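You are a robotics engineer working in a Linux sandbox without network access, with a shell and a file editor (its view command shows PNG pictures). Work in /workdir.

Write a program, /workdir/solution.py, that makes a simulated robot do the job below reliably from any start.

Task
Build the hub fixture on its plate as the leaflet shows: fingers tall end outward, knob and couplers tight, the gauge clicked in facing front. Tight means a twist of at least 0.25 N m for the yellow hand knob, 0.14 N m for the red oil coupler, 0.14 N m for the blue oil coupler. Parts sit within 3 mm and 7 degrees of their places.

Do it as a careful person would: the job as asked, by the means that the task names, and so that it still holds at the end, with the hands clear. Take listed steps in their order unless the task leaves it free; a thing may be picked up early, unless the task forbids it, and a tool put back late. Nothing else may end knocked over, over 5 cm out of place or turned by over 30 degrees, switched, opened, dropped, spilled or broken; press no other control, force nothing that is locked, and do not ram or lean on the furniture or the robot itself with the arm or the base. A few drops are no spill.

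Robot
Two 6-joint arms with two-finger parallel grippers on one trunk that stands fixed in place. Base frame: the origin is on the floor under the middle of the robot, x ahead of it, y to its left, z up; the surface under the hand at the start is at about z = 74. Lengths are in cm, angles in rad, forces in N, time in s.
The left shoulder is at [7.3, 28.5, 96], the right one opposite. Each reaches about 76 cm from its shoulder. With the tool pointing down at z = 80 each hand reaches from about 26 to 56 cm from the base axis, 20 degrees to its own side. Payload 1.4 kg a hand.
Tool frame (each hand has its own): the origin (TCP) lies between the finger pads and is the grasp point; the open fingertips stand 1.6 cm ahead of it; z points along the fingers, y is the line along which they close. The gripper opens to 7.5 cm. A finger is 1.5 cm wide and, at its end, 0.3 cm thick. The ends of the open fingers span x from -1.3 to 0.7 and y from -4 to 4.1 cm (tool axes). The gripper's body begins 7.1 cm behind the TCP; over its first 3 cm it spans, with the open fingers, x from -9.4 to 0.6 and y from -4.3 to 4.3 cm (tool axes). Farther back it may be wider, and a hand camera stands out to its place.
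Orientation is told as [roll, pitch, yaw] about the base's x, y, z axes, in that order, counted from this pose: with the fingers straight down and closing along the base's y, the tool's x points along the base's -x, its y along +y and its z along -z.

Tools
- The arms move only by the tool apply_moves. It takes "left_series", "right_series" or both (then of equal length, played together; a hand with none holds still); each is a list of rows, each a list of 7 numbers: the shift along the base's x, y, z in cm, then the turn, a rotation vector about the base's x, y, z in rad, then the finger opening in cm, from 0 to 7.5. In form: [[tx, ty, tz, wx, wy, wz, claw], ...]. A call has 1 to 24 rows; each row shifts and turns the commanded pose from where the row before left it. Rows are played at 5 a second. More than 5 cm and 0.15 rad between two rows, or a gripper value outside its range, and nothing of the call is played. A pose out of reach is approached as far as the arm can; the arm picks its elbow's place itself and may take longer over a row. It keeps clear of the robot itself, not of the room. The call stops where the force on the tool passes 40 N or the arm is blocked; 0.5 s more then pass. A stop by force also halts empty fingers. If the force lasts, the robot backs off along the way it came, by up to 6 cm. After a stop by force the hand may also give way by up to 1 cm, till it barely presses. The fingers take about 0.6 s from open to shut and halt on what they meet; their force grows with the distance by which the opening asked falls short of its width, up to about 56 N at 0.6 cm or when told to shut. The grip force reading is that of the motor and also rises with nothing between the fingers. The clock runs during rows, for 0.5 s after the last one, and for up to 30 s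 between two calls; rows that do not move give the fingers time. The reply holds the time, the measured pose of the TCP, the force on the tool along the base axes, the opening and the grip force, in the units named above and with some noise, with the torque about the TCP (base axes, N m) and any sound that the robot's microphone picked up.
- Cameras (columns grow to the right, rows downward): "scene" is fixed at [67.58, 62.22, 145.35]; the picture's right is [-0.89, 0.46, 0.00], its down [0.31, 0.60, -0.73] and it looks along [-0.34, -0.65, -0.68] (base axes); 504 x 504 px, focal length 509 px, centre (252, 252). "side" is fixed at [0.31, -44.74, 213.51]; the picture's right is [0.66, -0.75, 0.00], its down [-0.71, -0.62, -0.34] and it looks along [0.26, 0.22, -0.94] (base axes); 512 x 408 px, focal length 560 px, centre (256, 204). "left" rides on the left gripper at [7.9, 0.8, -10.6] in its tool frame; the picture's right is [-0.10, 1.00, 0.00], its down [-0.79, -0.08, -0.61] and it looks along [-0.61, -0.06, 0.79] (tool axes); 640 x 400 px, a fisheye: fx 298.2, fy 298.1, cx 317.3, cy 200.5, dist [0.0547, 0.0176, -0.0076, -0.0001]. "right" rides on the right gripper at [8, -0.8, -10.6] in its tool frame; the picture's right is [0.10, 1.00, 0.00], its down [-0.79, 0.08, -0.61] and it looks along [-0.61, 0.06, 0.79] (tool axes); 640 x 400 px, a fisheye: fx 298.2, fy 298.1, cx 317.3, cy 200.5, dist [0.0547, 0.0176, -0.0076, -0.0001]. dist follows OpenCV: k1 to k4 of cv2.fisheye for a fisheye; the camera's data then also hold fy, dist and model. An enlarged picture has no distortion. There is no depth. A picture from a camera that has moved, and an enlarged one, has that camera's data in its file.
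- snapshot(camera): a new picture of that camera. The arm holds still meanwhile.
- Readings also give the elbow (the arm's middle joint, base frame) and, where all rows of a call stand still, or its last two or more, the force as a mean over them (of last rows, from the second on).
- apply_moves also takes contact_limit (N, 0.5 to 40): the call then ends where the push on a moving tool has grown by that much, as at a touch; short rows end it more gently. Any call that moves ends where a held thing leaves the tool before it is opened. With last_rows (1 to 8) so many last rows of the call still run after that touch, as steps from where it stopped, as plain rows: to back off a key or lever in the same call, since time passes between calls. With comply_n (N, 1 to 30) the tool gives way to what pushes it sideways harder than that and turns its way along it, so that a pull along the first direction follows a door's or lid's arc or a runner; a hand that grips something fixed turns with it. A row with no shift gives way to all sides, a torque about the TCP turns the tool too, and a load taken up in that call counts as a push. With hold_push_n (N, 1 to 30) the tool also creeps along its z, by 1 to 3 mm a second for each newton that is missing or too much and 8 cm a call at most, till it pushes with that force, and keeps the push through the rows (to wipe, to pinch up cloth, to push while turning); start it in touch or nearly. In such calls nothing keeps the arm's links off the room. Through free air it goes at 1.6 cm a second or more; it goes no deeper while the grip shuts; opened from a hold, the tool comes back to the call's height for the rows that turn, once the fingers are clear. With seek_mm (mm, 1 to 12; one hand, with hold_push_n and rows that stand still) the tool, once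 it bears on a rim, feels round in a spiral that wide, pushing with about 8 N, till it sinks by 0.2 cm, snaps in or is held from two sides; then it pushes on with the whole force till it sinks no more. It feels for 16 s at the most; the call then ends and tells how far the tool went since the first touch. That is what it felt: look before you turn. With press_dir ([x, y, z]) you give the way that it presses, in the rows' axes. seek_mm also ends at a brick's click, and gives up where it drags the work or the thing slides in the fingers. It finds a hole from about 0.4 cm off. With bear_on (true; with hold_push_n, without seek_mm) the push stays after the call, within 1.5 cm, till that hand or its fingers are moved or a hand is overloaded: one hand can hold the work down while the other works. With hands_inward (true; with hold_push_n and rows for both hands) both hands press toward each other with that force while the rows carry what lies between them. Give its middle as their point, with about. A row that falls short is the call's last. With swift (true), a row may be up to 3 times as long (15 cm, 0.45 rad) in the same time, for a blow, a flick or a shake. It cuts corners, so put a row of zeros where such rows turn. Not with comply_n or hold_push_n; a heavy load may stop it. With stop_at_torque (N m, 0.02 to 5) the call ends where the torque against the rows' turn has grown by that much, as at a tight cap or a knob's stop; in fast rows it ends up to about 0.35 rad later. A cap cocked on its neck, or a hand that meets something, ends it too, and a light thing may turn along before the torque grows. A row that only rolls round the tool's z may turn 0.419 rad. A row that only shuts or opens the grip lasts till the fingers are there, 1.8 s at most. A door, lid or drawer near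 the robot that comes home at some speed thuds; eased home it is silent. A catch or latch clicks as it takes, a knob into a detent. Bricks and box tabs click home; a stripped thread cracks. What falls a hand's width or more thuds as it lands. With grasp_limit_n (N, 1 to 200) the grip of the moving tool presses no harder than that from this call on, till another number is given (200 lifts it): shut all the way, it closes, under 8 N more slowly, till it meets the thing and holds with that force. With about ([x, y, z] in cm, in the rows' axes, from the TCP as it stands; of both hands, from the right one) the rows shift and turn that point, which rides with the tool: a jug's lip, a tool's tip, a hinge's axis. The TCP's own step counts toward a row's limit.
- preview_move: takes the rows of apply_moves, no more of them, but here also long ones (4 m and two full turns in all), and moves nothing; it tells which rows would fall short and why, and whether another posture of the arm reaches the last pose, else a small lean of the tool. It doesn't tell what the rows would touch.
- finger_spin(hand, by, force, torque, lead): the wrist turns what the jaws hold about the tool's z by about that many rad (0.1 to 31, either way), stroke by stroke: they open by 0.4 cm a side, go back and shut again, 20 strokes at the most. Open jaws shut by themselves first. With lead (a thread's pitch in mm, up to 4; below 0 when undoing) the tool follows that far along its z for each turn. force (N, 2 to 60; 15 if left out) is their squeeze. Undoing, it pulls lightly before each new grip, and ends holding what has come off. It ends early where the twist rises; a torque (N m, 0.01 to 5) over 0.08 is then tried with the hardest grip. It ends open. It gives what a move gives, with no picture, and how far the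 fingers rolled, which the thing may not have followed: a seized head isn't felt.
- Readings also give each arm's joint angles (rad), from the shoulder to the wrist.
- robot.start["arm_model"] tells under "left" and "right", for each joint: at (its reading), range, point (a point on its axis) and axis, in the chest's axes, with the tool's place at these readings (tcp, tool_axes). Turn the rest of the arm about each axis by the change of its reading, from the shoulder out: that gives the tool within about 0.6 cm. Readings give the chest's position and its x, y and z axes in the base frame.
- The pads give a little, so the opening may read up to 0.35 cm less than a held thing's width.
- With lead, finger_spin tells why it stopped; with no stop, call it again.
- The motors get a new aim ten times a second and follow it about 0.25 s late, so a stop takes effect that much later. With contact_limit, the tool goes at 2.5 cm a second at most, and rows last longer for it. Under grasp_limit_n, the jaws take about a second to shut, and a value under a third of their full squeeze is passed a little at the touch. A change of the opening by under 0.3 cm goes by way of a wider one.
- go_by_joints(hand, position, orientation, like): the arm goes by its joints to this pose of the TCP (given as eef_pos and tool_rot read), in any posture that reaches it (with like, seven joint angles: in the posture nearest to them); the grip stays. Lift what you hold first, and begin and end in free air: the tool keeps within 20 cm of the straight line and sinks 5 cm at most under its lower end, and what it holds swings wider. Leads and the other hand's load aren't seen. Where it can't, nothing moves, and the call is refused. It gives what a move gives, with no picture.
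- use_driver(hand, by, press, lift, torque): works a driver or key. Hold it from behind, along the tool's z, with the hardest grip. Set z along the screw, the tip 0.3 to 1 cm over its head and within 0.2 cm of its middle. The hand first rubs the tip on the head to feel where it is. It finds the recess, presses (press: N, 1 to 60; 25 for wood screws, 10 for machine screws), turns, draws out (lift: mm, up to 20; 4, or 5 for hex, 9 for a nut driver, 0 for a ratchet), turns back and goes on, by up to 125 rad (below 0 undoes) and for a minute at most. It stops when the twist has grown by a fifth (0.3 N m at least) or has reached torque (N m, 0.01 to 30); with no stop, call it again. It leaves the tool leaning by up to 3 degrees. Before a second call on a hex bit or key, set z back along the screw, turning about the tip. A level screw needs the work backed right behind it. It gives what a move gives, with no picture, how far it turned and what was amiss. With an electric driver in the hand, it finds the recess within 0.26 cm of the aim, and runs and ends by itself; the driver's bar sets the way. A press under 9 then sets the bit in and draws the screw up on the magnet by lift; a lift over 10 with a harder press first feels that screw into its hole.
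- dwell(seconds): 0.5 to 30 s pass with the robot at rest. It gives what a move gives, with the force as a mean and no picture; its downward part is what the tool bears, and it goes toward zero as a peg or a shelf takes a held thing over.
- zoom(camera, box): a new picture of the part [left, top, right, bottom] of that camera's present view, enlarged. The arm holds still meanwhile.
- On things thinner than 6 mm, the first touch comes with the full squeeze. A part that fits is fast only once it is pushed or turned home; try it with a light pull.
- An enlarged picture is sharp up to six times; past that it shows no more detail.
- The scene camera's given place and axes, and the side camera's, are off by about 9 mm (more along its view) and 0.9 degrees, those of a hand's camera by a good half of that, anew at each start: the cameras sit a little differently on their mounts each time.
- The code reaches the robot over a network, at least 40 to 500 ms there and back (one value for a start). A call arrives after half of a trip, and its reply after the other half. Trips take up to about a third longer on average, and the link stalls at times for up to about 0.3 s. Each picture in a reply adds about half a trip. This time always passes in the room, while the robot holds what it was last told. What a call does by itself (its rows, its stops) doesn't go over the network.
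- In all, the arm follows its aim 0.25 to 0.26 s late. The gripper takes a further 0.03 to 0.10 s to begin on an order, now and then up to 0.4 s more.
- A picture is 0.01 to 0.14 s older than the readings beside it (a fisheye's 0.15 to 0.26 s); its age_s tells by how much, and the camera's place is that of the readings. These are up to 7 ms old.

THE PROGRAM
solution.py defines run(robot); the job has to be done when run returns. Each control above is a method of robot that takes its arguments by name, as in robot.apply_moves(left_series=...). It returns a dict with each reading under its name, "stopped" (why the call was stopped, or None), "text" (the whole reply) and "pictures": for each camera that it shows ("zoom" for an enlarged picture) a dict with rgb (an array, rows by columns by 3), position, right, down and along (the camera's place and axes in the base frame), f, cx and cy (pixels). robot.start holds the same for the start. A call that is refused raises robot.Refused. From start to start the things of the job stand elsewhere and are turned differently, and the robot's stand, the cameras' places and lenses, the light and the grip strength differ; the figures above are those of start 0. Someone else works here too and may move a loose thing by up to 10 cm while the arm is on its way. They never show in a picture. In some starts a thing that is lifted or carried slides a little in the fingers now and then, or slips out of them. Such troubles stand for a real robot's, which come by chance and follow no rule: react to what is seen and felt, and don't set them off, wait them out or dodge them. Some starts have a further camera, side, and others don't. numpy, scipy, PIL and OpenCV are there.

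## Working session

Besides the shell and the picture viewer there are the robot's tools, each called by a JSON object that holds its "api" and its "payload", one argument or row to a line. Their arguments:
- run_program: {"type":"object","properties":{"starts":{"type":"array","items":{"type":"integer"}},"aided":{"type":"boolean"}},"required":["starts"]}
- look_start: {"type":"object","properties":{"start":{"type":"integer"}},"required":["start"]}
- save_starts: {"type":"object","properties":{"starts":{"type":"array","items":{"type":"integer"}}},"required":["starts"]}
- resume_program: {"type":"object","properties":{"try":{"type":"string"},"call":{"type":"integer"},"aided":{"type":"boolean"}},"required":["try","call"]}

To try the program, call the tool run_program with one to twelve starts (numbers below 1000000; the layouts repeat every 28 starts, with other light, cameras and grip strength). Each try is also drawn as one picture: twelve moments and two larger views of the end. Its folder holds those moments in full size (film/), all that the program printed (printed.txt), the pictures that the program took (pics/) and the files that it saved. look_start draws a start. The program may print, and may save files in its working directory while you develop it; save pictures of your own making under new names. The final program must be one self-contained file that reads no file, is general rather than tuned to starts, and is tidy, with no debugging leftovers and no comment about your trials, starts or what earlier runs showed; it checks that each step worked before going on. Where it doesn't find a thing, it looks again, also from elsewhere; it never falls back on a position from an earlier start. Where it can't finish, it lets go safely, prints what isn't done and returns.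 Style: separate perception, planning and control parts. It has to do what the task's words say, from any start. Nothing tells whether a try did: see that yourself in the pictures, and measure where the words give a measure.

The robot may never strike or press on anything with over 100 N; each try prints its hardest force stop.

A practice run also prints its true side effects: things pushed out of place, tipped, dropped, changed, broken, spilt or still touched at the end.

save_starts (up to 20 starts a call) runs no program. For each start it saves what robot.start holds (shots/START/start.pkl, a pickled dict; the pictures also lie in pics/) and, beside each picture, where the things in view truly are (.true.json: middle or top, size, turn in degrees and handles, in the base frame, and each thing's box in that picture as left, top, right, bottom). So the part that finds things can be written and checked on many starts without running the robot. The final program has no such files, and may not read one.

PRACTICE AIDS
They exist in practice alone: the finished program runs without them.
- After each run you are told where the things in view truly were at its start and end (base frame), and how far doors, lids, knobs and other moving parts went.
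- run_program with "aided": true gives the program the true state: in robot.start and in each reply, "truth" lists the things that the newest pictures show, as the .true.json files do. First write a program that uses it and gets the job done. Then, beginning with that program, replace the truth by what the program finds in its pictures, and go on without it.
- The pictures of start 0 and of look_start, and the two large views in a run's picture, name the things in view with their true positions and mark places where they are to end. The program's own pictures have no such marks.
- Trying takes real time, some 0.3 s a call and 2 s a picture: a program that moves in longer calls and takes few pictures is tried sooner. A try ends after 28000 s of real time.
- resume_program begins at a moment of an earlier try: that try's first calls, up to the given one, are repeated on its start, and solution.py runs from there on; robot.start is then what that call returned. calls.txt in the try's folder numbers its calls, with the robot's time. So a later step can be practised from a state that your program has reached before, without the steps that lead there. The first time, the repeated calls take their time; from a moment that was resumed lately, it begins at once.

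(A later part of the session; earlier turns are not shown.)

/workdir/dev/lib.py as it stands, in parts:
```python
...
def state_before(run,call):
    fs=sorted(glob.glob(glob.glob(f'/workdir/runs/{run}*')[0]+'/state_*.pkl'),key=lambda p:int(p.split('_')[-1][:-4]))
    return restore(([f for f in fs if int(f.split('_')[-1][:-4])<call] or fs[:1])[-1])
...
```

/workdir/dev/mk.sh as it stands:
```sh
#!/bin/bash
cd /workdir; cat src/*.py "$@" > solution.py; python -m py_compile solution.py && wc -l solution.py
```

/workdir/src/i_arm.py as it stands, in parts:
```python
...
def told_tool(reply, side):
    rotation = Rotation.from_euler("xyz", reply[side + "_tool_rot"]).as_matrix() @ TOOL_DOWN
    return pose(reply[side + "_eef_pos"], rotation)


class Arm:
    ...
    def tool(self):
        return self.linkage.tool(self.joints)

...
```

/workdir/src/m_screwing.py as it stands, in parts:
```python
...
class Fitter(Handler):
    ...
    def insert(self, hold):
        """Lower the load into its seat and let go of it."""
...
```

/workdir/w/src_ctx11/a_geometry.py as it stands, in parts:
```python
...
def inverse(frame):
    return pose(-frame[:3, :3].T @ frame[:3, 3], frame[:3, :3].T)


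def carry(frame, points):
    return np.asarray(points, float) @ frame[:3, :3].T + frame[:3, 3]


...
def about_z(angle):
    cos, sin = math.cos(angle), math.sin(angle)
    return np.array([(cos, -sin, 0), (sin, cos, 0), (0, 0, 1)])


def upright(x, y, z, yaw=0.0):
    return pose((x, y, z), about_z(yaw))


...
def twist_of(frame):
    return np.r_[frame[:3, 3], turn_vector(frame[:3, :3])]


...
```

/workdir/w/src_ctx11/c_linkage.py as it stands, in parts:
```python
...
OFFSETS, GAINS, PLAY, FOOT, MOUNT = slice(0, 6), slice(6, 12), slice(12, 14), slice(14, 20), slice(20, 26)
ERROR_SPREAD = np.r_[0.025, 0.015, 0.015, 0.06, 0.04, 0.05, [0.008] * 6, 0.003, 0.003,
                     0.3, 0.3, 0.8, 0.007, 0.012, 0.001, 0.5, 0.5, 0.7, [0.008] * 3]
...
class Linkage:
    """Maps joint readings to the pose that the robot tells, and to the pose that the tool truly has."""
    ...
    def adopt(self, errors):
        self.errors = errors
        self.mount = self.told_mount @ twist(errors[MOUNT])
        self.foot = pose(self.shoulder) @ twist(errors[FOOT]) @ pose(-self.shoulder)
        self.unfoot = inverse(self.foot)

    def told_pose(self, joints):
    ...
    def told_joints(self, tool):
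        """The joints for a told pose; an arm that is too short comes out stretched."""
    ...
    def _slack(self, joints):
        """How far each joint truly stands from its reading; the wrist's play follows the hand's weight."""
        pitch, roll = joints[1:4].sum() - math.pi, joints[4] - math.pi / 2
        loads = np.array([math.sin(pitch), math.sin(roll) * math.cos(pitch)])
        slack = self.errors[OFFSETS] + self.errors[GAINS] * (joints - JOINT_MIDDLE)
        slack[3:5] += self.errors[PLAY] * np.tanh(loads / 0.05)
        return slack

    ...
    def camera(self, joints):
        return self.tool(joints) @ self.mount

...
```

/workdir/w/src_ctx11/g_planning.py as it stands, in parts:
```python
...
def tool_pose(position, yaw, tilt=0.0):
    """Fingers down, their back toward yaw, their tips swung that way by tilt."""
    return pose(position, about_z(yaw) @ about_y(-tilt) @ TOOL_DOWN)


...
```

```bash
cd /workdir; dev/mk.sh dev/hooks.py; cat dev/lib.py | head -50; cd w; cat > z1.py <<'E'
import sys; sys.path.insert(0,'/workdir/dev')
from lib import *
import pickle,glob
for run in ['052_start127']+[p.split('/')[-1] for p in sorted(glob.glob('/workdir/runs/047_*'))]:
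    fs=sorted(glob.glob(f'/workdir/runs/{run}/n/*.pkl'))
    rs=[pickle.load(open(f,'rb')) for f in fs[:30]]
    for side in (1,-1):
        r=[r for r in rs if r['side']==side]
        if not r: continue
        e=r[-1]['errors']; L=Linkage('right' if side>0 else 'left',np.eye(4)); L.adopt(e)
        print(run,side,e[:6],e[12:17], [ (L.tool(np.array(j))-L.told_pose(np.array(j)))[:3,3] for j in ([0,0.95,0.68,1.38,1.57,0],[0,0.4,1.6,1.14,1.57,0])])
E
timeout 200 python z1.py
```

```text
2668 solution.py
import glob,os,sys,pickle,json,time
exec(''.join(open(f).read() for f in sorted(glob.glob('/workdir/src/*.py'))+['/workdir/dev/hooks.py']))
def load_pic(path):
    p=json.load(open(path+'.json'));p['rgb']=cv2.imread(path+'.png')[...,::-1];return p
def overlay(view,items,scale=1,others=(),img=None):
    im=cv2.resize(view.rgb[...,::-1],None,fx=scale,fy=scale,interpolation=cv2.INTER_CUBIC) if img is None else img
    for k,(shape,frame) in enumerate(items):
        _,px,_,_=seen_edges(view,shape,inverse(view.frame)@frame,others)
        for p in (px+0.5)*scale-0.5: cv2.circle(im,(int(round(p[0]*16)),int(round(p[1]*16))),12,[(0,255,0),(0,0,255),(255,0,255),(0,255,255)][k%4],-1,cv2.LINE_AA,4)
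    return im
def tile(ims,out,cols=3,size=None):
    if size: ims=[cv2.resize(a,None,fx=size/max(a.shape[:2]),fy=size/max(a.shape[:2]),interpolation=cv2.INTER_AREA) for a in ims]
    h=max(a.shape[0] for a in ims);w=max(a.shape[1] for a in ims)
    ims=[cv2.copyMakeBorder(a,0,h-a.shape[0],0,w-a.shape[1],0) for a in ims]
    while len(ims)%cols: ims.append(np.zeros_like(ims[0]))
    cv2.imwrite(out,np.vstack([np.hstack(ims[k:k+cols]) for k in range(0,len(ims),cols)]))
def label(im,t): cv2.putText(im,str(t),(4,16),0,0.5,(0,255,255),1);return im
def load_log(path):
    d=pickle.load(open(path,'rb'));Ls={}
    for k,x in d['links'].items(): L=Linkage.__new__(Linkage);L.__dict__.update(x);Ls[k]=L
    V=[]
    for t,x in d['views']:
        x.pop('tone',None);v=View.__new__(View);v.__dict__.update(x);v.linkage=Ls[v.side];v.locate();v.tag=t;v.forget();V.append(v)
    d['V']=V;d['L']=Ls;return d
def last_state(run):
    return restore(max(glob.glob(f'/workdir/runs/{run}/state_*.pkl'),key=lambda p:int(p.split('_')[-1][:-4])))
def pic_view(run,num,w,side=None):
    f=glob.glob(f'/workdir/runs/{run}/pics/{num:03d}_*.png')[0][:-4];p=load_pic(f);v=View(p)
    arms=[a for a in w.arms if side in (None,a.side)]
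    if f.split('_')[-1] in ('left','right'): arms=[a for a in w.arms if a.side==f.split('_')[-1]]
    a=max(arms,key=lambda a:-np.abs(a.linkage.told_pose(a.linkage.told_joints(v.given@inverse(a.linkage.told_mount)))@a.linkage.told_mount-v.given).max()+0.01*joint_margin(a.linkage.told_joints(v.given@inverse(a.linkage.told_mount))))
    v.linkage=a.linkage;v.joints=a.linkage.told_joints(v.given@inverse(a.linkage.told_mount));v.table_hues=table_hues(v,a.table_hues);v.locate();return v

def raw_view(run,num,b=None):
    d=pickle.load(open(glob.glob(f'/workdir/runs/{run}*')[0]+f'/n/{num:03d}.pkl','rb'));v=View.__new__(View);v.__dict__.update(d);v.rgb=cv2.imdecode(d['jpg'],1);v.forget()
    b=b or state_before(run,d['call']);v.linkage=b.arms[0 if d['side']>0 else 1].linkage;v.linkage.adopt(d['errors']);v.locate();v.b=b;return v
def state_before(run,call):
    fs=sorted(glob.glob(glob.glob(f'/workdir/runs/{run}*')[0]+'/state_*.pkl'),key=lambda p:int(p.split('_')[-1][:-4]))
    return restore(([f for f in fs if int(f.split('_')[-1][:-4])<call] or fs[:1])[-1])
def note_at(run,call,tag):
    d=glob.glob(f'/workdir/runs/{run}*')[0]
    for f in sorted(glob.glob(d+f'/n/*_{tag}.jpg')):
        n=int(f.split('/')[-1][:3])
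        if pickle.load(open(d+f'/n/{n:03d}.pkl','rb'))['call']==call: return n
_named['BEAM']=STAND;_restore0=restore
def restore(path):
    b=_restore0(path);sc=b.scene
    if 'beam' in sc.fixed: del sc.fixed['beam'];sc.fixed={'stand':Thing(STAND,np.eye(4)),**sc.fixed}
    for t in sc.things():
        t.__dict__.setdefault('confirmed',False);t.__dict__.setdefault('landings',[])
052_start127 1 [ 0.     0.006  0.004  0.083  0.039 -0.059] [-0.001  0.001 -0.    -0.    -0.555] [array([-1.996, -0.743, -0.195]), array([-2.044, -0.794,  0.05 ])]
047_start113 1 [ 0.     0.002  0.005  0.036  0.022 -0.011] [-0.002  0.001 -0.     0.    -0.159] [array([-0.944, -0.233,  0.13 ]), array([-0.993, -0.296,  0.122])]
047_start113 -1 [ 0.01  -0.     0.009 -0.008 -0.045  0.051] [ 0.    -0.004 -0.039  0.262 -0.422] [array([-0.046, -1.277, -0.28 ]), array([-0.033, -1.105, -0.203])]
047_start114 1 [-0.016  0.001 -0.005  0.059 -0.042 -0.03 ] [-0.002 -0.001  0.06  -0.022 -0.242] [array([-1.261,  0.011, -0.119]), array([-1.223,  0.172,  0.075])]
047_start114 -1 [ 0.009 -0.001 -0.003  0.047  0.039  0.049] [-0.    -0.001 -0.06   0.022 -0.18 ] [array([-1.116, -0.16 , -0.228]), array([-1.095,  0.027,  0.039])]
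047_start115 1 [ 0.     0.003  0.009  0.016 -0.056 -0.007] [-0.003 -0.    -0.     0.     0.081] [array([-0.616,  1.039,  0.069]), array([-0.632,  0.99 ,  0.113])]
047_start115 -1 [ 0.024  0.002  0.004  0.018  0.065 -0.036] [-0.     0.002 -0.094  0.01  -0.224] [array([-0.524, -0.065,  0.083]), array([-0.56 ,  0.346,  0.169])]
047_start119 1 [0.    0.    0.005 0.012 0.006 0.001] [0.    0.001 0.    0.    0.034] [array([-0.335,  0.096,  0.152]), array([-0.439,  0.028,  0.118])]
047_start119 -1 [ 0.011  0.004  0.006  0.002  0.035 -0.078] [ 0.     0.002 -0.008 -0.113 -0.179] [array([-0.04 ,  0.087,  0.093]), array([-0.19 ,  0.316,  0.031])]
047_start122 1 [ 0.002  0.003  0.008 -0.015 -0.023 -0.004] [-0.002  0.001 -0.008 -0.223  0.199] [array([0.202, 0.346, 0.164]), array([0.128, 0.277, 0.073])]
047_start122 -1 [-0.001  0.002 -0.002  0.015  0.007  0.041] [-0.     0.001  0.008  0.223 -0.303] [array([-0.229,  0.074, -0.168]), array([-0.272,  0.105, -0.055])]
047_start123 1 [-0.014  0.002  0.009  0.037 -0.032 -0.   ] [-0.001 -0.002  0.085 -0.227 -0.2  ] [array([-0.949, -0.218, -0.053]), array([-1.047, -0.053,  0.045])]
047_start123 -1 [0.022 0.    0.006 0.013 0.033 0.006] [-0.    -0.    -0.085  0.227 -0.101] [array([-0.407, -0.464, -0.17 ]), array([-0.523, -0.085, -0.071])]
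047_start126 1 [ 0.    -0.001  0.005  0.012 -0.008 -0.031] [-0.003 -0.002  0.     0.    -0.161] [array([-0.381,  0.245,  0.055]), array([-0.402,  0.164,  0.072])]
047_start126 -1 [-0.021  0.003  0.003  0.056 -0.038 -0.083] [-0.     0.     0.068 -0.023  0.153] [array([-1.377,  0.624, -0.163]), array([-1.359,  0.343,  0.153])]
047_start127 1 [ 0.     0.007  0.003  0.083  0.039 -0.057] [-0.001  0.    -0.    -0.    -0.56 ] [array([-1.983, -0.798, -0.193]), array([-2.016, -0.83 ,  0.055])]
047_start131 1 [ 0.     0.    -0.004 -0.032  0.009 -0.073] [-0.001 -0.001 -0.     0.    -0.12 ] [array([ 0.934, -0.278,  0.033]), array([ 0.961, -0.341, -0.015])]
047_start131 -1 [ 0.01   0.004 -0.015 -0.061 -0.018  0.01 ] [ 0.    -0.001 -0.062 -0.032 -0.154] [array([ 1.633, -1.153,  0.079]), array([ 1.821, -0.924, -0.019])]
047_start133 1 [ 0.     0.004 -0.005 -0.034 -0.017 -0.07 ] [ 0.    -0.004 -0.     0.     0.104] [array([1.01 , 0.137, 0.131]), array([1.012, 0.085, 0.097])]
047_start133 -1 [ 0.016 -0.001  0.003 -0.059  0.041 -0.032] [-0.     0.001 -0.05  -0.061  0.025] [array([ 1.379, -0.147,  0.16 ]), array([1.343, 0.122, 0.003])]
047_start136 1 [ 0.014 -0.004 -0.005 -0.049  0.019 -0.056] [-0.001  0.001 -0.046  0.058  0.099] [array([1.32 , 0.374, 0.256]), array([1.315, 0.11 , 0.087])]
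047_start136 -1 [-0.005  0.004  0.002 -0.038 -0.001 -0.   ] [ 0.    -0.003  0.046 -0.058 -0.161] [array([ 0.976,  0.077, -0.015]), array([ 0.964,  0.038, -0.075])]
047_start139 1 [ 0.006 -0.002  0.003 -0.003 -0.004  0.018] [-0.001 -0.001 -0.022 -0.199 -0.409] [array([0.111, 0.397, 0.011]), array([ 0.021,  0.257, -0.062])]
047_start139 -1 [-0.003 -0.004  0.006  0.006 -0.013 -0.021] [-0.    -0.002  0.022  0.199 -0.185] [array([-0.268,  0.01 , -0.213]), array([-0.242,  0.032, -0.088])]
```

```bash
cd /workdir/w; cat > z2.py <<'E'
import sys; sys.path.insert(0,'/workdir/dev')
from lib import *
for s in (131,133,136,114,113,126):
    b=state_before(f'047_start{s}',0)
    tr=[]
    for f in glob.glob(f'/workdir/shots/{s%28}/pics/*.true.json'):
        d=json.load(open(f)); tr+= d if isinstance(d,list) else d.get('things',[])
    P=np.array([t.get('middle') or t.get('top') for t in tr if t.get('middle') or t.get('top')])
    out=[]
    for p in b.scene.parts:
        m=carry(p.frame,p.kind.middle); d=(P-m)[:,:2]; k=np.linalg.norm(d,axis=1).argmin()
        if np.linalg.norm(d[k])<3: out.append((m[:2].round(0).tolist(),(-d[k]).round(2).tolist()))
    print(s,out)
E
timeout 200 python z2.py
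```

```text
Traceback (most recent call last):
  File "/workdir/w/z2.py", line 11, in <module>
    m=carry(p.frame,p.kind.middle); d=(P-m)[:,:2]; k=np.linalg.norm(d,axis=1).argmin()
                                       ~^~
ValueError: operands could not be broadcast together with shapes (0,) (3,) 
```

```bash
cd /workdir; ls shots/19 shots/19/pics; head -c 700 shots/19/pics/*scene*.true.json
```

```text
shots/19:
pics
start.pkl

shots/19/pics:
000_left.json
000_left.png
000_left.true.json
000_right.json
000_right.png
000_right.true.json
000_scene.json
000_scene.png
000_scene.true.json
000_side.json
000_side.png
000_side.true.json
{"time_s": 0.0, "things": [{"name": "steel dowel", "centre": [36.3, 7.8, 75.4], "size": [1.2, 1.2, 2.8], "yaw": -52.0, "tilt": 0, "foot_top_z": [74.0, 76.8], "box": [301, 347, 309, 360]}, {"name": "brass stop pin", "centre": [45.0, 5.6, 75.8], "size": [1.4, 1.4, 3.7], "yaw": -134.0, "tilt": 0, "foot_top_z": [74.0, 77.6], "box": [261, 317, 269, 333]}, {"name": "steel dowel", "centre": [44.2, 25.5, 75.4], "size": [1.2, 1.2, 2.8], "yaw": 163.0, "tilt": 0, "foot_top_z": [74.0, 76.8]}, {"name": "brass stop pin", "centre": [37.2, -15.4, 75.8], "size": [1.4, 1.4, 3.7], "yaw": 72.0, "tilt": 0, "foot_top_z": [74.0, 77.6], "box": [340, 250, 349, 266]}, {"name": "grey fixture body", "centre": [59.1, 16
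```

```bash
cd /workdir/w; sed -i "s/P=np.array.*/P=np.array([t['centre'] for t in tr if 'centre' in t])/" z2.py; timeout 200 python z2.py
```

```text
131 [([46.0, 5.0], [1.33, -0.71]), ([61.0, 16.0], [1.61, -1.05]), ([75.0, 26.0], [1.99, -1.67]), ([40.0, 15.0], [1.36, -0.78]), ([46.0, 25.0], [1.61, -0.9]), ([37.0, 7.0], [0.89, -0.72]), ([38.0, -16.0], [0.94, -0.49]), ([39.0, -2.0], [1.28, -0.74]), ([53.0, -34.0], [0.86, -0.82]), ([45.0, -17.0], [1.11, -0.78]), ([51.0, -28.0], [0.94, -0.8]), ([52.0, -40.0], [0.7, -0.67]), ([54.0, -22.0], [1.32, -1.2]), ([70.0, -26.0], [1.15, -1.44]), ([69.0, -39.0], [0.99, -1.36]), ([65.0, -34.0], [1.09, -1.25])]
133 [([48.0, 27.0], [1.42, 0.04]), ([53.0, 36.0], [1.44, -0.0]), ([64.0, 29.0], [1.41, -0.01]), ([47.0, 15.0], [1.38, -0.03]), ([70.0, 6.0], [1.26, -0.1]), ([62.0, -14.0], [2.44, -0.4]), ([72.0, -7.0], [1.14, -0.09]), ([46.0, 23.0], [1.08, 0.01]), ([47.0, -2.0], [1.04, -0.0]), ([44.0, -5.0], [1.09, -0.1]), ([50.0, -10.0], [1.31, 0.12]), ([50.0, -22.0], [1.2, 0.15]), ([53.0, -16.0], [1.3, 0.15]), ([53.0, -27.0], [1.29, 0.04]), ([63.0, -32.0], [1.21, 0.0]), ([63.0, -21.0], [1.24, 0.05])]
136 [([53.0, 23.0], [1.13, 0.37]), ([41.0, 7.0], [1.14, 0.35]), ([62.0, 11.0], [1.16, 0.35]), ([58.0, -30.0], [0.94, 0.46]), ([34.0, 8.0], [0.68, -0.02]), ([35.0, 16.0], [0.69, 0.09]), ([38.0, -16.0], [0.96, 0.36]), ([50.0, -33.0], [1.32, 0.23]), ([45.0, -31.0], [1.18, 0.32]), ([52.0, -41.0], [1.64, 0.13]), ([53.0, -27.0], [1.49, 0.14]), ([66.0, -31.0], [1.57, 0.24]), ([50.0, -47.0], [1.65, 0.08]), ([66.0, -11.0], [1.35, 0.59]), ([66.0, -41.0], [1.72, 0.46]), ([67.0, -25.0], [1.52, 0.51])]
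114 [([35.0, -1.0], [-1.08, 0.27]), ([52.0, 36.0], [-0.95, 0.23]), ([55.0, 14.0], [-1.11, 0.17]), ([35.0, 10.0], [-1.12, 0.24]), ([41.0, 13.0], [-1.1, 0.25]), ([44.0, 28.0], [-1.0, 0.2]), ([50.0, -28.0], [0.05, -0.49]), ([37.0, -34.0], [-1.24, 0.17]), ([44.0, -35.0], [-1.26, 0.12]), ([38.0, -40.0], [-1.22, 0.19]), ([56.0, -22.0], [-1.3, 0.08]), ([56.0, -30.0], [-1.2, 0.17]), ([60.0, -27.0], [-1.24, 0.16]), ([54.0, -35.0], [-1.15, 0.11]), ([41.0, -47.0], [-1.09, 0.08]), ([60.0, -41.0], [-0.84, 0.16])]
113 [([32.0, -15.0], [-0.96, -0.52]), ([31.0, -21.0], [-1.05, -0.47]), ([48.0, 4.0], [-0.51, -1.02]), ([31.0, 18.0], [-0.22, -0.68]), ([30.0, -1.0], [-0.68, -0.49]), ([30.0, 11.0], [-0.5, -0.45]), ([20.0, -3.0], [-0.9, 0.07]), ([39.0, -36.0], [-1.13, -0.97]), ([37.0, -49.0], [-1.19, -1.11]), ([43.0, -35.0], [-1.08, -0.99]), ([37.0, -44.0], [-1.19, -0.93]), ([33.0, -38.0], [-1.12, -0.94]), ([38.0, -40.0], [-1.0, -0.97]), ([43.0, -59.0], [-1.15, -1.23]), ([46.0, -47.0], [-0.98, -1.06]), ([57.0, -55.0], [-0.65, -0.96])]
126 [([37.0, -15.0], [-0.66, 0.35]), ([44.0, 34.0], [-1.27, 0.43]), ([54.0, 14.0], [-1.09, 0.59]), ([60.0, 0.0], [-0.55, 0.41]), ([33.0, 19.0], [-1.42, 0.13]), ([28.0, 18.0], [-1.46, 0.1]), ([24.0, -21.0], [-1.05, 0.12]), ([38.0, -42.0], [-0.24, 0.17]), ([40.0, -39.0], [-0.3, 0.24]), ([39.0, -35.0], [-0.41, 0.35]), ([52.0, -28.0], [-0.61, 0.57]), ([42.0, -25.0], [-0.59, 0.41]), ([37.0, -26.0], [-0.54, 0.3]), ([50.0, -35.0], [-0.2, 0.45]), ([45.0, -47.0], [-0.01, 0.22]), ([39.0, -30.0], [-0.43, 0.23])]
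```

```bash
cd /workdir/w; cat > z3.py <<'E'
import sys; sys.path.insert(0,'/workdir/dev')
from lib import *
data={}
for d in sorted(glob.glob('/workdir/runs/04[1-7]_start*')):
    run=d.split('/')[-1]; s=int(run.split('start')[1])
    if not glob.glob(d+'/state_*.pkl'): continue
    try: b=state_before(run,0)
    except Exception as e: print(run,'skip',repr(e)[:60]); continue
    tr=[]
    for f in glob.glob(f'/workdir/shots/{s%28}/pics/*.true.json'): tr+=json.load(open(f))['things']
    P=np.unique(np.array([t['centre'] for t in tr if 'centre' in t]),axis=0)
    S=[(int(x.linkage.mirror),x.joints,x.local,x.weight) for x in b.sightings]
    A={int(a.linkage.mirror):(a.linkage.told_mount,a.linkage.mount_information,a.linkage.mount_seen,a.linkage.errors) for a in b.arms}
    R=[]
    for f in sorted(glob.glob(d+'/n/*_refind.jpg')):
        r=pickle.load(open(f.split('_refind')[0]+'.pkl','rb')); fr=r['frames'][0]
        if fr is None or fr[2,2]<0.95 or abs(fr[2,3]-74)>1: continue
        R.append((int(r['side']),r['joints'],inverse(r['frame'])@fr,fr[:3,3],r['call']))
    data[run]=dict(S=S,A=A,R=R,P=P,plate=b.scene.plate)
    print(run,len(S),len(R))
pickle.dump(data,open('cal.pkl','wb'))
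E
timeout 550 python z3.py
```

```text
041_start33 18 33
041_start49 18 30
041_start50 18 21
041_start57 18 26
041_start60 18 25
041_start62 18 21
041_start63 18 20
041_start65 18 27
041_start69 18 29
041_start72 18 28
041_start75 18 25
041_start81 18 25
044_start61 18 29
044_start77 18 58
044_start90 18 24
044_start97 18 36
046_start100 18 22
046_start103 18 21
046_start105 18 25
046_start106 18 21
046_start89 18 25
046_start93 18 29
047_start113 18 39
047_start114 18 20
047_start115 18 21
047_start119 18 19
047_start122 18 23
047_start123 18 23
047_start126 18 19
047_start131 20 27
047_start133 18 29
047_start136 18 22
047_start139 18 24
```

```bash
cd /workdir/w; cat > z4.py <<'E'
import sys; sys.path.insert(0,'/workdir/dev')
from lib import *
from scipy.optimize import least_squares
data=pickle.load(open('cal.pkl','rb'))
class L2(Linkage):
    mode='A'
    def tool(s,j):
        e=s.errors; sl=s._slack(j); T=s.told_pose(j+sl)
        if s.mode=='B':
            w=sl.copy(); w[3:]=0; T[:3,3]=s.told_pose(j+w)[:3,3]
        if s.mode=='B2':
            w=sl.copy(); w[3:]-=e[3:6]; T[:3,3]=s.told_pose(j+w)[:3,3]
        if s.mode=='C':
            T[:3,3]+=about_z(s.mirror*j[0])@np.r_[e[26:28],0]
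        return s.foot@T
def fit(D,mode,spread):
    n=len(spread); Ls={}
    for m,(tm,mi,ms,e) in D['A'].items():
        L=L2('right' if m>0 else 'left',tm); L.mode=mode; Ls[m]=L
    chol={m:np.linalg.cholesky(D['A'][m][1]+1e-6*np.eye(6)).T for m in Ls}
    def res(x,split=False):
        out=[];pl=D['plate']@upright(x[-3],x[-2],0,x[-1]); pri=[]
        for k,m in enumerate((1,-1)):
            e=x[k*n:(k+1)*n]*spread; Ls[m].adopt(e); pri+= [x[k*n:(k+1)*n],chol[m]@(e[MOUNT]-D['A'][m][2])]
        for m,j,loc,w in D['S']: out.append(w@twist_of(inverse(Ls[m].camera(j)@loc)@pl))
        return (np.concatenate(out),np.concatenate(pri),pl) if split else np.concatenate(out+pri)
    x=np.zeros(2*n+3)
    for it in range(3):
        r=res(x); J=np.array([(res(x+1e-4*d)-r)/1e-4 for d in np.eye(len(x))]).T
        x=x-np.linalg.solve(J.T@J+1e-6*np.eye(len(x)),J.T@r)
    o,p,pl=res(x,True)
    errs=[];used=set()
    for m,j,loc,was,call in D['R']:
        q=(Ls[m].camera(j)@loc)[:3,3]; errs.append(q)
    errs=np.array(errs)
    return (o**2).sum(),(p**2).sum(),errs,Ls,pl
def match(Q,P):
    best=None
    for dx in np.arange(-2.5,2.6,0.25):
        for dy in np.arange(-2.5,2.6,0.25):
            d=np.linalg.norm(Q[:,None,:2]-(dx,dy)-P[None,:,:2],axis=2); c=np.minimum(d.min(1),0.9).sum()
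            if best is None or c<best[0]: best=(c,d.argmin(1),d.min(1)<0.9)
    return best[1],best[2]
if __name__=='__main__':
    base=ERROR_SPREAD
    wide=base.copy(); wide[1:3]=0.08; wide[0]=0.05
    foot=base.copy(); foot[14:16]=2
    models={'A':('A',base),'B':('B',base),'C':('C',np.r_[base,2,2]),'D':('A',foot),'E':('A',wide)}
    runs=[r for r in data if r>='046'][int(sys.argv[1])::2]
    for run in runs:
        D=data[run]; idx=None; line=run
        for name,(mode,sp) in models.items():
            a,b,Q,Ls,pl=fit(D,mode,sp)
            if idx is None: idx,ok=match(Q,D['P'])
            e=(Q-D['P'][idx])[ok,:2]; m=np.median(e,axis=0)
            line+=f' | {name} {a:5.0f}+{b:3.0f} off {m[0]:5.2f},{m[1]:5.2f} sd {np.median(np.linalg.norm(e-m,axis=1)):.2f}'
        print(line,flush=True)
E
(timeout 550 python z4.py 0 > z4a.txt &  timeout 550 python z4.py 1 > z4b.txt; wait); cat z4a.txt z4b.txt
```

```text
046_start100 | A   523+116 off -0.69, 0.26 sd 0.30 | B   534+127 off -0.28, 0.38 sd 0.38 | C   523+114 off -0.86, 0.70 sd 0.44 | D   524+115 off -0.72, 0.25 sd 0.31 | E   505+ 66 off -0.75, 0.89 sd 0.52
046_start105 | A   104+ 18 off  1.21,-0.01 sd 0.16 | B   314+ 72 off  0.34,-0.35 sd 0.21 | C   103+ 17 off  1.17, 0.29 sd 0.12 | D   104+ 17 off  1.30, 0.52 sd 0.18 | E   103+ 16 off  1.24, 0.05 sd 0.16
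046_start89 | A   181+ 60 off -0.28,-2.66 sd 0.37 | B   354+ 77 off -0.22,-1.18 sd 0.27 | C   139+ 55 off -0.38,-2.21 sd 0.33 | D   180+ 51 off  0.87,-0.62 sd 0.16 | E   179+ 47 off -0.40,-3.03 sd 0.42
047_start113 | A    73+ 21 off -0.66,-0.73 sd 0.20 | B   139+ 37 off -0.46,-0.46 sd 0.25 | C    71+ 18 off -0.75,-0.29 sd 0.22 | D    72+ 19 off -0.46,-0.53 sd 0.23 | E    73+ 20 off -0.73,-0.74 sd 0.20
047_start115 | A    85+ 25 off -0.38, 0.24 sd 0.18 | B   186+ 39 off  0.01, 0.37 sd 0.30 | C    84+ 24 off -0.32, 0.85 sd 0.18 | D    85+ 24 off  0.36, 1.12 sd 0.24 | E    84+ 24 off -0.58, 0.08 sd 0.19
047_start122 | A    94+ 21 off  0.39, 0.33 sd 0.37 | B   119+ 20 off  0.20, 0.06 sd 0.26 | C    91+ 19 off  0.29, 0.95 sd 0.55 | D    92+ 20 off  0.31, 0.20 sd 0.36 | E    94+ 20 off  0.39, 0.31 sd 0.37
047_start126 | A    84+ 22 off -0.55, 0.41 sd 0.38 | B   242+ 87 off -0.49, 0.26 sd 0.30 | C    82+ 21 off -0.85, 0.30 sd 0.30 | D    84+ 22 off -0.76,-0.04 sd 0.16 | E    84+ 21 off -0.53, 0.46 sd 0.43
047_start133 | A    71+ 21 off  1.39, 0.04 sd 0.19 | B   183+ 46 off  0.46, 0.21 sd 0.25 | C    69+ 21 off  1.21, 0.07 sd 0.20 | D    71+ 21 off  1.40, 0.44 sd 0.21 | E    70+ 20 off  1.40, 0.04 sd 0.20
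047_start139 | A    86+ 21 off -0.11, 0.28 sd 0.20 | B   100+ 24 off -0.13,-0.03 sd 0.19 | C    84+ 18 off -0.58, 0.70 sd 0.34 | D    85+ 20 off -0.18, 0.11 sd 0.19 | E    86+ 20 off -0.18, 0.36 sd 0.24
046_start103 | A  2827+116 off  1.29,-1.00 sd 0.35 | B  3102+ 87 off  0.93,-0.18 sd 0.35 | C  2812+120 off  1.69,-1.30 sd 0.39 | D  2816+111 off  1.36,-0.70 sd 0.40 | E  2807+105 off  1.35,-0.53 sd 0.29
046_start106 | A    56+ 15 off  0.03,-0.37 sd 0.19 | B    85+ 26 off -0.16,-0.07 sd 0.19 | C    54+ 13 off -0.06, 0.14 sd 0.27 | D    56+ 15 off  0.14,-0.28 sd 0.19 | E    55+ 14 off -0.01,-0.42 sd 0.16
046_start93 | A   229+ 33 off -0.08, 1.06 sd 0.42 | B   281+ 41 off -0.27, 0.70 sd 0.34 | C   195+ 36 off -0.34, 1.56 sd 0.41 | D   226+ 31 off -0.60, 0.24 sd 0.32 | E   229+ 26 off  0.01, 1.36 sd 0.44
047_start114 | A    91+ 19 off -0.97, 0.09 sd 0.17 | B   240+ 44 off -0.35, 0.34 sd 0.44 | C    87+ 18 off -1.01, 0.40 sd 0.21 | D    91+ 18 off -0.75, 0.58 sd 0.23 | E    90+ 18 off -0.90, 0.00 sd 0.21
047_start119 | A    74+ 20 off -0.26, 0.35 sd 0.23 | B   205+ 57 off -0.48, 0.28 sd 0.34 | C    73+ 19 off -0.38, 0.58 sd 0.29 | D    74+ 20 off -0.26, 0.38 sd 0.22 | E    74+ 19 off -0.28, 0.31 sd 0.23
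047_start123 | A    93+ 19 off -0.86,-0.07 sd 0.21 | B   158+ 27 off -0.53, 0.03 sd 0.39 | C    89+ 16 off -0.87, 0.66 sd 0.37 | D    92+ 17 off -0.28, 0.52 sd 0.52 | E    93+ 17 off -0.97,-0.19 sd 0.16
047_start131 | A    98+ 31 off  1.26,-1.10 sd 0.39 | B   158+ 48 off  0.64,-0.73 sd 0.29 | C    93+ 28 off  1.25,-0.70 sd 0.32 | D    98+ 30 off  1.57,-0.39 sd 0.20 | E    94+ 27 off  1.29,-1.45 sd 0.47
047_start136 | A    91+ 15 off  1.49, 0.29 sd 0.43 | B   146+ 26 off  0.58, 0.71 sd 0.45 | C    91+ 14 off  1.32, 0.22 sd 0.40 | D    91+ 14 off  1.26,-0.07 sd 0.20 | E    91+ 14 off  1.52, 0.34 sd 0.44
```

```bash
cd /workdir/w; cat > z5.py <<'E'
import sys
exec(open('z4.py').read().split("if __name__")[0])
def fit_abs(D,spread,idx,ok):
    n=len(spread); Ls={m:L2('right' if m>0 else 'left',a[0]) for m,a in D['A'].items()}
    chol={m:np.linalg.cholesky(D['A'][m][1]+1e-6*np.eye(6)).T for m in Ls}
    W=np.ones(len(D['S'])); V=np.ones(len(D['R']))*ok
    def res(x,split=False):
        out=[];pl=D['plate']@upright(x[-3],x[-2],0,x[-1]); pri=[];ab=[]
        for k,m in enumerate((1,-1)):
            e=x[k*n:(k+1)*n]*spread; Ls[m].adopt(e); pri+= [x[k*n:(k+1)*n],chol[m]@(e[MOUNT]-D['A'][m][2])]
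        for (m,j,loc,w),u in zip(D['S'],W): out.append(u*w@twist_of(inverse(Ls[m].camera(j)@loc)@pl))
        for (m,j,loc,was,call),k,u in zip(D['R'],idx,V): ab.append(u*((Ls[m].camera(j)@loc)[:2,3]-D['P'][k,:2])/0.2)
        return (np.array(out),np.concatenate(pri),np.array(ab)) if split else np.concatenate(out+pri+ab)
    x=np.zeros(2*n+3)
    for it in range(4):
        r=res(x); J=np.array([(res(x+1e-4*d)-r)/1e-4 for d in np.eye(len(x))]).T
        x=x-np.linalg.solve(J.T@J+1e-6*np.eye(len(x)),J.T@r)
        o,p,ab=res(x,True)
        if it<3:
            W=1/np.sqrt(1+((o/W[:,None])**2).sum(1)/15); V=ok/np.sqrt(1+((ab/np.maximum(V,1e-6)[:,None])**2).sum(1)/4)
    return Ls,(o**2).sum(),(p**2).sum(),np.median(np.linalg.norm(ab[ok]/V[ok,None],axis=1))*0.2
foot=ERROR_SPREAD.copy(); foot[14:16]=2
out={}
for run in list(data)[int(sys.argv[1])::2]:
    D=data[run]; a,b,Q,Ls,pl=fit(D,'A',ERROR_SPREAD); idx,ok=match(Q,D['P'])
    Ls,a,b,c=fit_abs(D,foot,idx,ok)
    s=int(run.split('start')[1]); st=pickle.load(open(f'/workdir/shots/{s%28}/start.pkl','rb'))
    for m,L in Ls.items():
        side='right' if m>0 else 'left'; j=L.told_joints(told_tool(st,side))
        print(run,m,f'{a:.0f} {b:.0f} {c:.2f} n{sum(r[0]==m for r in D["R"])}',L.errors[:6],L.errors[14:17],'start',j[0].round(2),(L.tool(j)-L.told_pose(j))[:3,3],flush=True)
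        out[run,m]=(L.errors,j)
pickle.dump(out,open(f'abs{sys.argv[1]}.pkl','wb'))
E
(timeout 550 python z5.py 0 > z4a.txt &  timeout 550 python z5.py 1 > z4b.txt; wait); cat z4a.txt z4b.txt
```

```text
041_start33 1 89 30 0.10 n17 [-0.006  0.007 -0.01   0.037  0.018 -0.049] [0.597 0.596 0.074] start -0.41 [0.03  0.466 0.301]
041_start33 -1 89 30 0.10 n16 [-0.01   0.009 -0.019 -0.091 -0.002  0.002] [-2.926  0.021  0.327] start 0.45 [-0.44  -0.865  0.14 ]
041_start50 1 46 20 0.10 n20 [ 0.004  0.001  0.011 -0.002  0.012 -0.029] [ 0.095  0.132 -0.178] start -0.04 [-0.106 -0.05  -0.101]
041_start50 -1 46 20 0.10 n1 [ 0.01   0.003  0.005 -0.014 -0.022  0.039] [ 0.071  0.476 -0.137] start 0.83 [-0.208 -0.345 -0.144]
041_start60 1 46 19 0.14 n12 [-0.015  0.001 -0.007 -0.026 -0.032  0.011] [-0.907 -0.084 -0.225] start -0.58 [-0.078 -0.286 -0.06 ]
041_start60 -1 46 19 0.14 n13 [-0.002  0.004 -0.002 -0.011  0.009  0.042] [-0.459 -0.053  0.002] start 0.72 [-0.035 -0.332 -0.095]
041_start63 1 59 14 0.12 n12 [ 0.001 -0.006  0.003  0.02   0.007 -0.   ] [ 0.438  0.105 -0.332] start 0.48 [-0.025 -0.174 -0.152]
041_start63 -1 59 14 0.12 n8 [ 0.009  0.004  0.004  0.002  0.036 -0.079] [ 0.146 -0.512 -0.061] start 0.74 [ 0.295  0.176 -0.188]
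041_start69 1 85 13 0.15 n16 [-0.008  0.008  0.006  0.001 -0.009 -0.029] [0.123 0.253 0.54 ] start 0.51 [0.143 0.053 0.162]
041_start69 -1 85 13 0.15 n13 [-0.004  0.002 -0.015 -0.049  0.005  0.001] [-1.647  0.058  0.211] start -0.62 [-0.347  0.968  0.143]
041_start75 1 67 20 0.15 n14 [-0.003  0.001 -0.006 -0.029  0.01  -0.067] [-0.969  0.505 -0.035] start -0.64 [-0.28  -0.377  0.339]
041_start75 -1 67 20 0.15 n11 [-0.007  0.    -0.007 -0.063 -0.03   0.02 ] [-1.869  0.29  -0.368] start -0.52 [-0.202  0.716 -0.111]
044_start61 1 103 19 0.19 n15 [-0.009  0.001 -0.012  0.042  0.016 -0.05 ] [ 0.592  0.745 -0.259] start -0.41 [-0.063  0.606  0.2  ]
044_start61 -1 103 19 0.19 n14 [ 0.005  0.001 -0.005 -0.102  0.002  0.019] [-2.267  0.516  0.339] start 0.45 [ 0.034 -0.751  0.047]
044_start90 1 50 22 0.10 n21 [-0.     0.008 -0.003 -0.032  0.007  0.053] [-0.991  0.029  0.188] start -0.21 [-0.147  0.203  0.154]
044_start90 -1 50 22 0.10 n3 [-0.027  0.007 -0.003  0.079 -0.075  0.052] [ 1.393  0.717 -0.317] start -0.01 [-0.388 -0.175  0.195]
046_start100 1 72 20 0.18 n21 [-0.009 -0.001  0.011  0.033 -0.02   0.009] [ 0.827 -0.181 -0.376] start 0.08 [-0.147 -0.02  -0.149]
046_start100 -1 72 20 0.18 n1 [ 0.009 -0.001  0.011  0.039 -0.008  0.069] [ 1.134  0.452 -0.142] start -0.01 [-0.054 -0.271 -0.211]
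046_start105 1 66 16 0.10 n11 [-0.005  0.007 -0.009 -0.031 -0.019 -0.067] [-1.045 -0.018 -0.06 ] start -0.46 [ 0.013 -0.452  0.042]
046_start105 -1 66 16 0.10 n14 [ 0.01   0.     0.002 -0.059  0.042 -0.029] [-1.454 -0.342  0.132] start 0.45 [ 0.015 -0.474 -0.071]
046_start89 1 83 27 0.16 n12 [-0.005  0.005 -0.004  0.041  0.015 -0.04 ] [ 0.732  0.474 -0.337] start -0.41 [-0.038  0.525  0.031]
046_start89 -1 83 27 0.16 n13 [ 0.003  0.008 -0.012 -0.091 -0.004  0.012] [-2.379  0.447  0.155] start 0.45 [-0.265 -0.807  0.094]
047_start113 1 57 20 0.18 n38 [ 0.001 -0.001  0.009  0.039  0.023 -0.012] [ 0.873  0.292 -0.296] start -0.18 [-0.279  0.174  0.01 ]
047_start113 -1 57 20 0.18 n1 [ 0.006  0.002  0.008 -0.01  -0.045  0.052] [ 0.331  0.921 -0.33 ] start 0.83 [-0.305  0.018 -0.267]
047_start115 1 56 24 0.14 n21 [-0.017 -0.001  0.008  0.019 -0.054 -0.008] [ 0.561 -0.258 -0.025] start 0.1 [-0.064  0.25   0.039]
047_start115 -1 56 24 0.14 n0 [ 0.023  0.004  0.002  0.018  0.065 -0.037] [ 0.243 -0.365 -0.201] start 0.83 [ 0.166  0.384 -0.361]
047_start122 1 59 16 0.12 n21 [-0.008  0.003  0.01  -0.013 -0.023 -0.004] [-0.283 -0.12   0.08 ] start -0.91 [ 0.047  0.022 -0.104]
047_start122 -1 59 16 0.12 n2 [ 0.006  0.004 -0.002  0.012  0.008  0.04 ] [ 0.125  0.306 -0.185] start 0.83 [-0.039  0.228 -0.226]
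047_start126 1 63 17 0.08 n11 [-0.009 -0.006 -0.     0.014 -0.006 -0.034] [ 0.22   0.356 -0.166] start 0.47 [-0.04 -0.04 -0.02]
047_start126 -1 63 17 0.08 n8 [-0.009  0.003  0.006  0.056 -0.038 -0.084] [1.315 0.141 0.096] start 0.77 [0.119 1.215 0.11 ]
047_start133 1 52 20 0.11 n11 [-0.001  0.002 -0.007 -0.034 -0.017 -0.071] [-1.206 -0.118  0.107] start -0.46 [-0.109 -0.548  0.183]
047_start133 -1 52 20 0.11 n18 [ 0.011  0.001  0.003 -0.059  0.041 -0.032] [-1.598 -0.283  0.052] start 0.45 [-0.195 -0.44  -0.099]
047_start139 1 61 17 0.14 n16 [-0.    -0.001 -0.001  0.002 -0.004  0.019] [-0.084 -0.19  -0.535] start 0.18 [-0.126  0.035 -0.14 ]
047_start139 -1 61 17 0.14 n8 [ 0.001 -0.001  0.004  0.003 -0.012 -0.024] [0.15  0.211 0.036] start 0.81 [-0.069  0.322 -0.027]
041_start49 1 50 19 0.14 n18 [-0.001  0.014 -0.016 -0.032 -0.019 -0.054] [-1.304 -0.253  0.124] start -0.46 [ 0.008 -0.643  0.258]
041_start49 -1 50 19 0.14 n12 [ 0.011 -0.005 -0.    -0.054  0.042 -0.035] [-1.408 -0.308  0.011] start 0.45 [-0.005 -0.413 -0.147]
041_start57 1 45 21 0.14 n25 [ 0.    -0.003  0.009  0.037  0.025 -0.02 ] [ 0.985  0.371 -0.297] start -0.18 [-0.158  0.159 -0.025]
041_start57 -1 45 21 0.14 n1 [-0.001  0.005  0.005 -0.009 -0.05   0.049] [-0.015  0.596 -0.241] start 0.83 [-0.463 -0.221 -0.188]
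041_start62 1 44 32 0.03 n21 [ 0.003  0.009 -0.001 -0.032  0.008  0.061] [-0.77  -0.012  0.152] start -0.21 [0.028 0.263 0.19 ]
041_start62 -1 44 32 0.03 n0 [-0.012  0.004  0.006  0.071 -0.076  0.063] [ 2.022  1.058 -0.356] start -0.01 [ 0.242 -0.375 -0.012]
041_start65 1 73 17 0.16 n20 [ 0.006  0.001  0.    -0.003  0.041  0.049] [-0.227  0.344  0.089] start 0.12 [0.003 0.092 0.073]
041_start65 -1 73 17 0.16 n7 [ 0.019  0.005  0.002  0.048  0.011 -0.041] [ 1.77   0.604 -0.171] start 0.81 [ 0.642  1.397 -0.164]
041_start72 1 45 15 0.10 n19 [-0.01  -0.     0.005  0.037 -0.019  0.005] [ 0.854 -0.148 -0.381] start 0.08 [-0.133 -0.021 -0.096]
041_start72 -1 45 15 0.10 n9 [ 0.018 -0.001  0.014  0.026 -0.008  0.071] [1.55  0.942 0.025] start -0.01 [ 0.639 -0.008 -0.168]
041_start81 1 75 21 0.10 n17 [ 0.001 -0.002 -0.002 -0.047  0.034  0.019] [-1.394  0.418 -0.172] start -0.8 [-0.734 -0.56   0.189]
041_start81 -1 75 21 0.10 n8 [ 0.017 -0.     0.018  0.011 -0.024 -0.021] [ 1.388  1.    -0.112] start 0.84 [ 0.187  1.04  -0.198]
044_start77 1 37 20 0.13 n9 [-0.005  0.006 -0.007 -0.036 -0.018 -0.07 ] [-1.103 -0.061  0.218] start -0.46 [ 0.055 -0.54   0.239]
044_start77 -1 37 20 0.13 n49 [ 0.008  0.004 -0.007 -0.06   0.043 -0.04 ] [-1.546 -0.426  0.426] start 0.45 [ 0.22  -0.57  -0.003]
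044_start97 1 68 12 0.08 n11 [-0.006  0.006  0.005  0.01  -0.008 -0.024] [0.325 0.176 0.093] start 0.51 [ 0.113 -0.052  0.004]
044_start97 -1 68 12 0.08 n25 [ 0.003  0.002 -0.009 -0.049  0.001  0.012] [-1.374  0.328  0.004] start -0.62 [-0.092  0.937  0.129]
046_start103 1 70 23 0.21 n13 [-0.004 -0.004 -0.016 -0.021  0.009 -0.065] [-1.146  0.747 -0.214] start -0.64 [-0.549 -0.242  0.384]
046_start103 -1 70 23 0.21 n8 [-0.002 -0.001 -0.004 -0.062 -0.023  0.01 ] [-1.665  0.639 -0.145] start -0.52 [ 0.006  0.827 -0.027]
046_start106 1 47 13 0.08 n20 [ 0.003  0.002  0.01  -0.003  0.012 -0.037] [0.108 0.222 0.046] start -0.04 [-0.03   0.011  0.023]
046_start106 -1 47 13 0.08 n1 [ 0.009  0.004 -0.002 -0.013 -0.02   0.039] [-0.001  0.565 -0.09 ] start 0.83 [-0.128 -0.275 -0.084]
046_start93 1 62 14 0.13 n23 [ 0.003  0.    -0.001  0.001  0.039  0.044] [-0.132  0.36  -0.113] start 0.12 [-0.03   0.066  0.014]
046_start93 -1 62 14 0.13 n6 [ 0.017  0.003  0.002  0.047  0.011 -0.039] [ 1.524  0.327 -0.172] start 0.81 [ 0.488  1.165 -0.158]
047_start114 1 62 19 0.11 n15 [-0.014  0.    -0.005  0.063 -0.043 -0.029] [ 1.124 -0.292 -0.415] start -0.65 [ 0.47   0.956 -0.06 ]
047_start114 -1 62 19 0.11 n5 [ 0.01  -0.001 -0.006  0.047  0.039  0.05 ] [ 0.859 -0.09  -0.11 ] start 0.72 [0.391 0.664 0.025]
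047_start119 1 55 18 0.17 n10 [ 0.002 -0.003  0.005  0.013  0.008  0.002] [ 0.26   0.069 -0.083] start 0.48 [-0.102 -0.17  -0.081]
047_start119 -1 55 18 0.17 n9 [ 0.007  0.003  0.006  0.006  0.035 -0.082] [ 0.246 -0.654 -0.333] start 0.74 [ 0.311  0.182 -0.285]
047_start123 1 64 17 0.16 n20 [-0.01  -0.002  0.008  0.045 -0.032 -0.   ] [ 1.054 -0.23  -0.481] start -0.95 [ 0.592  0.976 -0.422]
047_start123 -1 64 17 0.16 n3 [0.018 0.003 0.005 0.008 0.034 0.006] [0.444 0.281 0.119] start 0.83 [ 0.292  0.433 -0.23 ]
047_start131 1 69 26 0.15 n17 [-0.     0.002 -0.003 -0.034  0.007 -0.071] [-1.045  0.286 -0.086] start -0.64 [-0.221 -0.484  0.137]
047_start131 -1 69 26 0.15 n10 [-0.002  0.006 -0.017 -0.063 -0.018  0.013] [-2.091  0.447  0.024] start -0.52 [-0.184  0.803  0.218]
047_start136 1 60 14 0.19 n15 [ 0.001 -0.004 -0.005 -0.047  0.019 -0.057] [-1.558  0.345 -0.029] start -0.69 [-0.561 -0.725  0.221]
047_start136 -1 60 14 0.19 n7 [ 0.004  0.002  0.001 -0.038 -0.001 -0.002] [-0.915  0.05  -0.136] start 0.75 [-0.344 -0.684 -0.214]
```

```bash
cd /workdir/w; cat > z6.py <<'E'
import sys; sys.path.insert(0,'/workdir/dev')
from lib import *
from scipy.optimize import least_squares
A={**pickle.load(open('abs0.pkl','rb')),**pickle.load(open('abs1.pkl','rb'))}
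data=pickle.load(open('cal.pkl','rb'))
for m in (1,-1):
    Ls=[]
    for (run,mm),(e,j) in A.items():
        if mm==m and sum(r[0]==m for r in data[run]['R'])>=6:
            L=Linkage('right' if m>0 else 'left',np.eye(4)); L.adopt(e); Ls.append(L)
    def err(x):
        j=Ls[0].told_joints(tool_pose(x[:3],x[3],x[4]))
        return np.array([(L.tool(j)-L.told_pose(j))[:3,3] for L in Ls])
    r=least_squares(lambda x:np.r_[(err(x)-err(x).mean(0)).ravel(),0.01*(x-x0)],x0:=np.array([38,-20.*m,85,0,0]))
    print(m,len(Ls),r.x,err(r.x).mean(0),err(r.x).std(0), Ls[0].told_joints(tool_pose(r.x[:3],r.x[3],r.x[4])))
    for x in ([38,-30*m,85,0,0],[38,-25*m,85,0,0],[38,-20*m,85,0,0],[38,-15*m,85,0,0],[38,-10*m,85,0,0],[30,-20*m,100,0,0]):
        print('  ',x,err(np.array(x,float)).mean(0),err(np.array(x,float)).std(0))
    E=np.array([L.errors for L in Ls]); print('mean',E.mean(0)); print('sd',E.std(0))
E
timeout 200 python z6.py
```

```text
1 33 [ 40.157 -28.993  86.697  -0.01   -0.014] [-0.083  0.027  0.066] [0.067 0.108 0.058] [0.025 0.518 1.627 1.01  1.57  0.035]
   [38, -30, 85, 0, 0] [-0.096  0.028  0.074] [0.074 0.107 0.064]
   [38, -25, 85, 0, 0] [-0.091 -0.006  0.055] [0.076 0.142 0.062]
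   [38, -20, 85, 0, 0] [-0.077 -0.038  0.032] [0.09  0.235 0.063]
   [38, -15, 85, 0, 0] [-0.054 -0.069  0.004] [0.121 0.33  0.065]
   [38, -10, 85, 0, 0] [-0.023 -0.097 -0.028] [0.163 0.416 0.07 ]
   [30, -20, 100, 0, 0] [-0.075  0.045  0.008] [0.126 0.289 0.095]
mean [-0.004  0.002 -0.     0.001 -0.    -0.019 -0.007  0.003 -0.001 -0.007 -0.002 -0.    -0.002 -0.001 -0.133  0.147 -0.103 -0.003 -0.006 -0.    -0.023 -0.018  0.357  0.001  0.001  0.   ]
sd [0.006 0.004 0.008 0.031 0.023 0.038 0.003 0.002 0.002 0.003 0.004 0.001 0.001 0.001 0.829 0.29  0.231 0.003 0.004 0.    0.335 0.259 0.451 0.005 0.005 0.004]
-1 22 [42.311 27.087 83.676  0.042  0.038] [ 0.064 -0.007  0.006] [0.211 0.117 0.085] [0.069 0.593 1.627 0.884 1.575 0.11 ]
   [38, 30, 85, 0, 0] [ 0.091  0.062 -0.001] [0.242 0.113 0.082]
   [38, 25, 85, 0, 0] [ 0.059 -0.013 -0.012] [0.21  0.187 0.073]
   [38, 20, 85, 0, 0] [ 0.02  -0.083 -0.025] [0.195 0.346 0.068]
   [38, 15, 85, 0, 0] [-0.025 -0.146 -0.042] [0.2   0.499 0.067]
   [38, 10, 85, 0, 0] [-0.072 -0.197 -0.062] [0.228 0.632 0.075]
   [30, 20, 100, 0, 0] [ 0.002 -0.105 -0.004] [0.258 0.445 0.095]
mean [ 0.005  0.002 -0.002 -0.03   0.005 -0.014 -0.007  0.003 -0.002 -0.002  0.002 -0.     0.    -0.001 -0.705  0.157  0.015  0.001 -0.003 -0.    -0.03   0.006 -0.035 -0.001  0.001 -0.   ]
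sd [0.009 0.003 0.009 0.047 0.025 0.039 0.003 0.003 0.002 0.003 0.003 0.001 0.002 0.002 1.436 0.443 0.198 0.003 0.007 0.    0.231 0.291 0.667 0.005 0.005 0.005]
```

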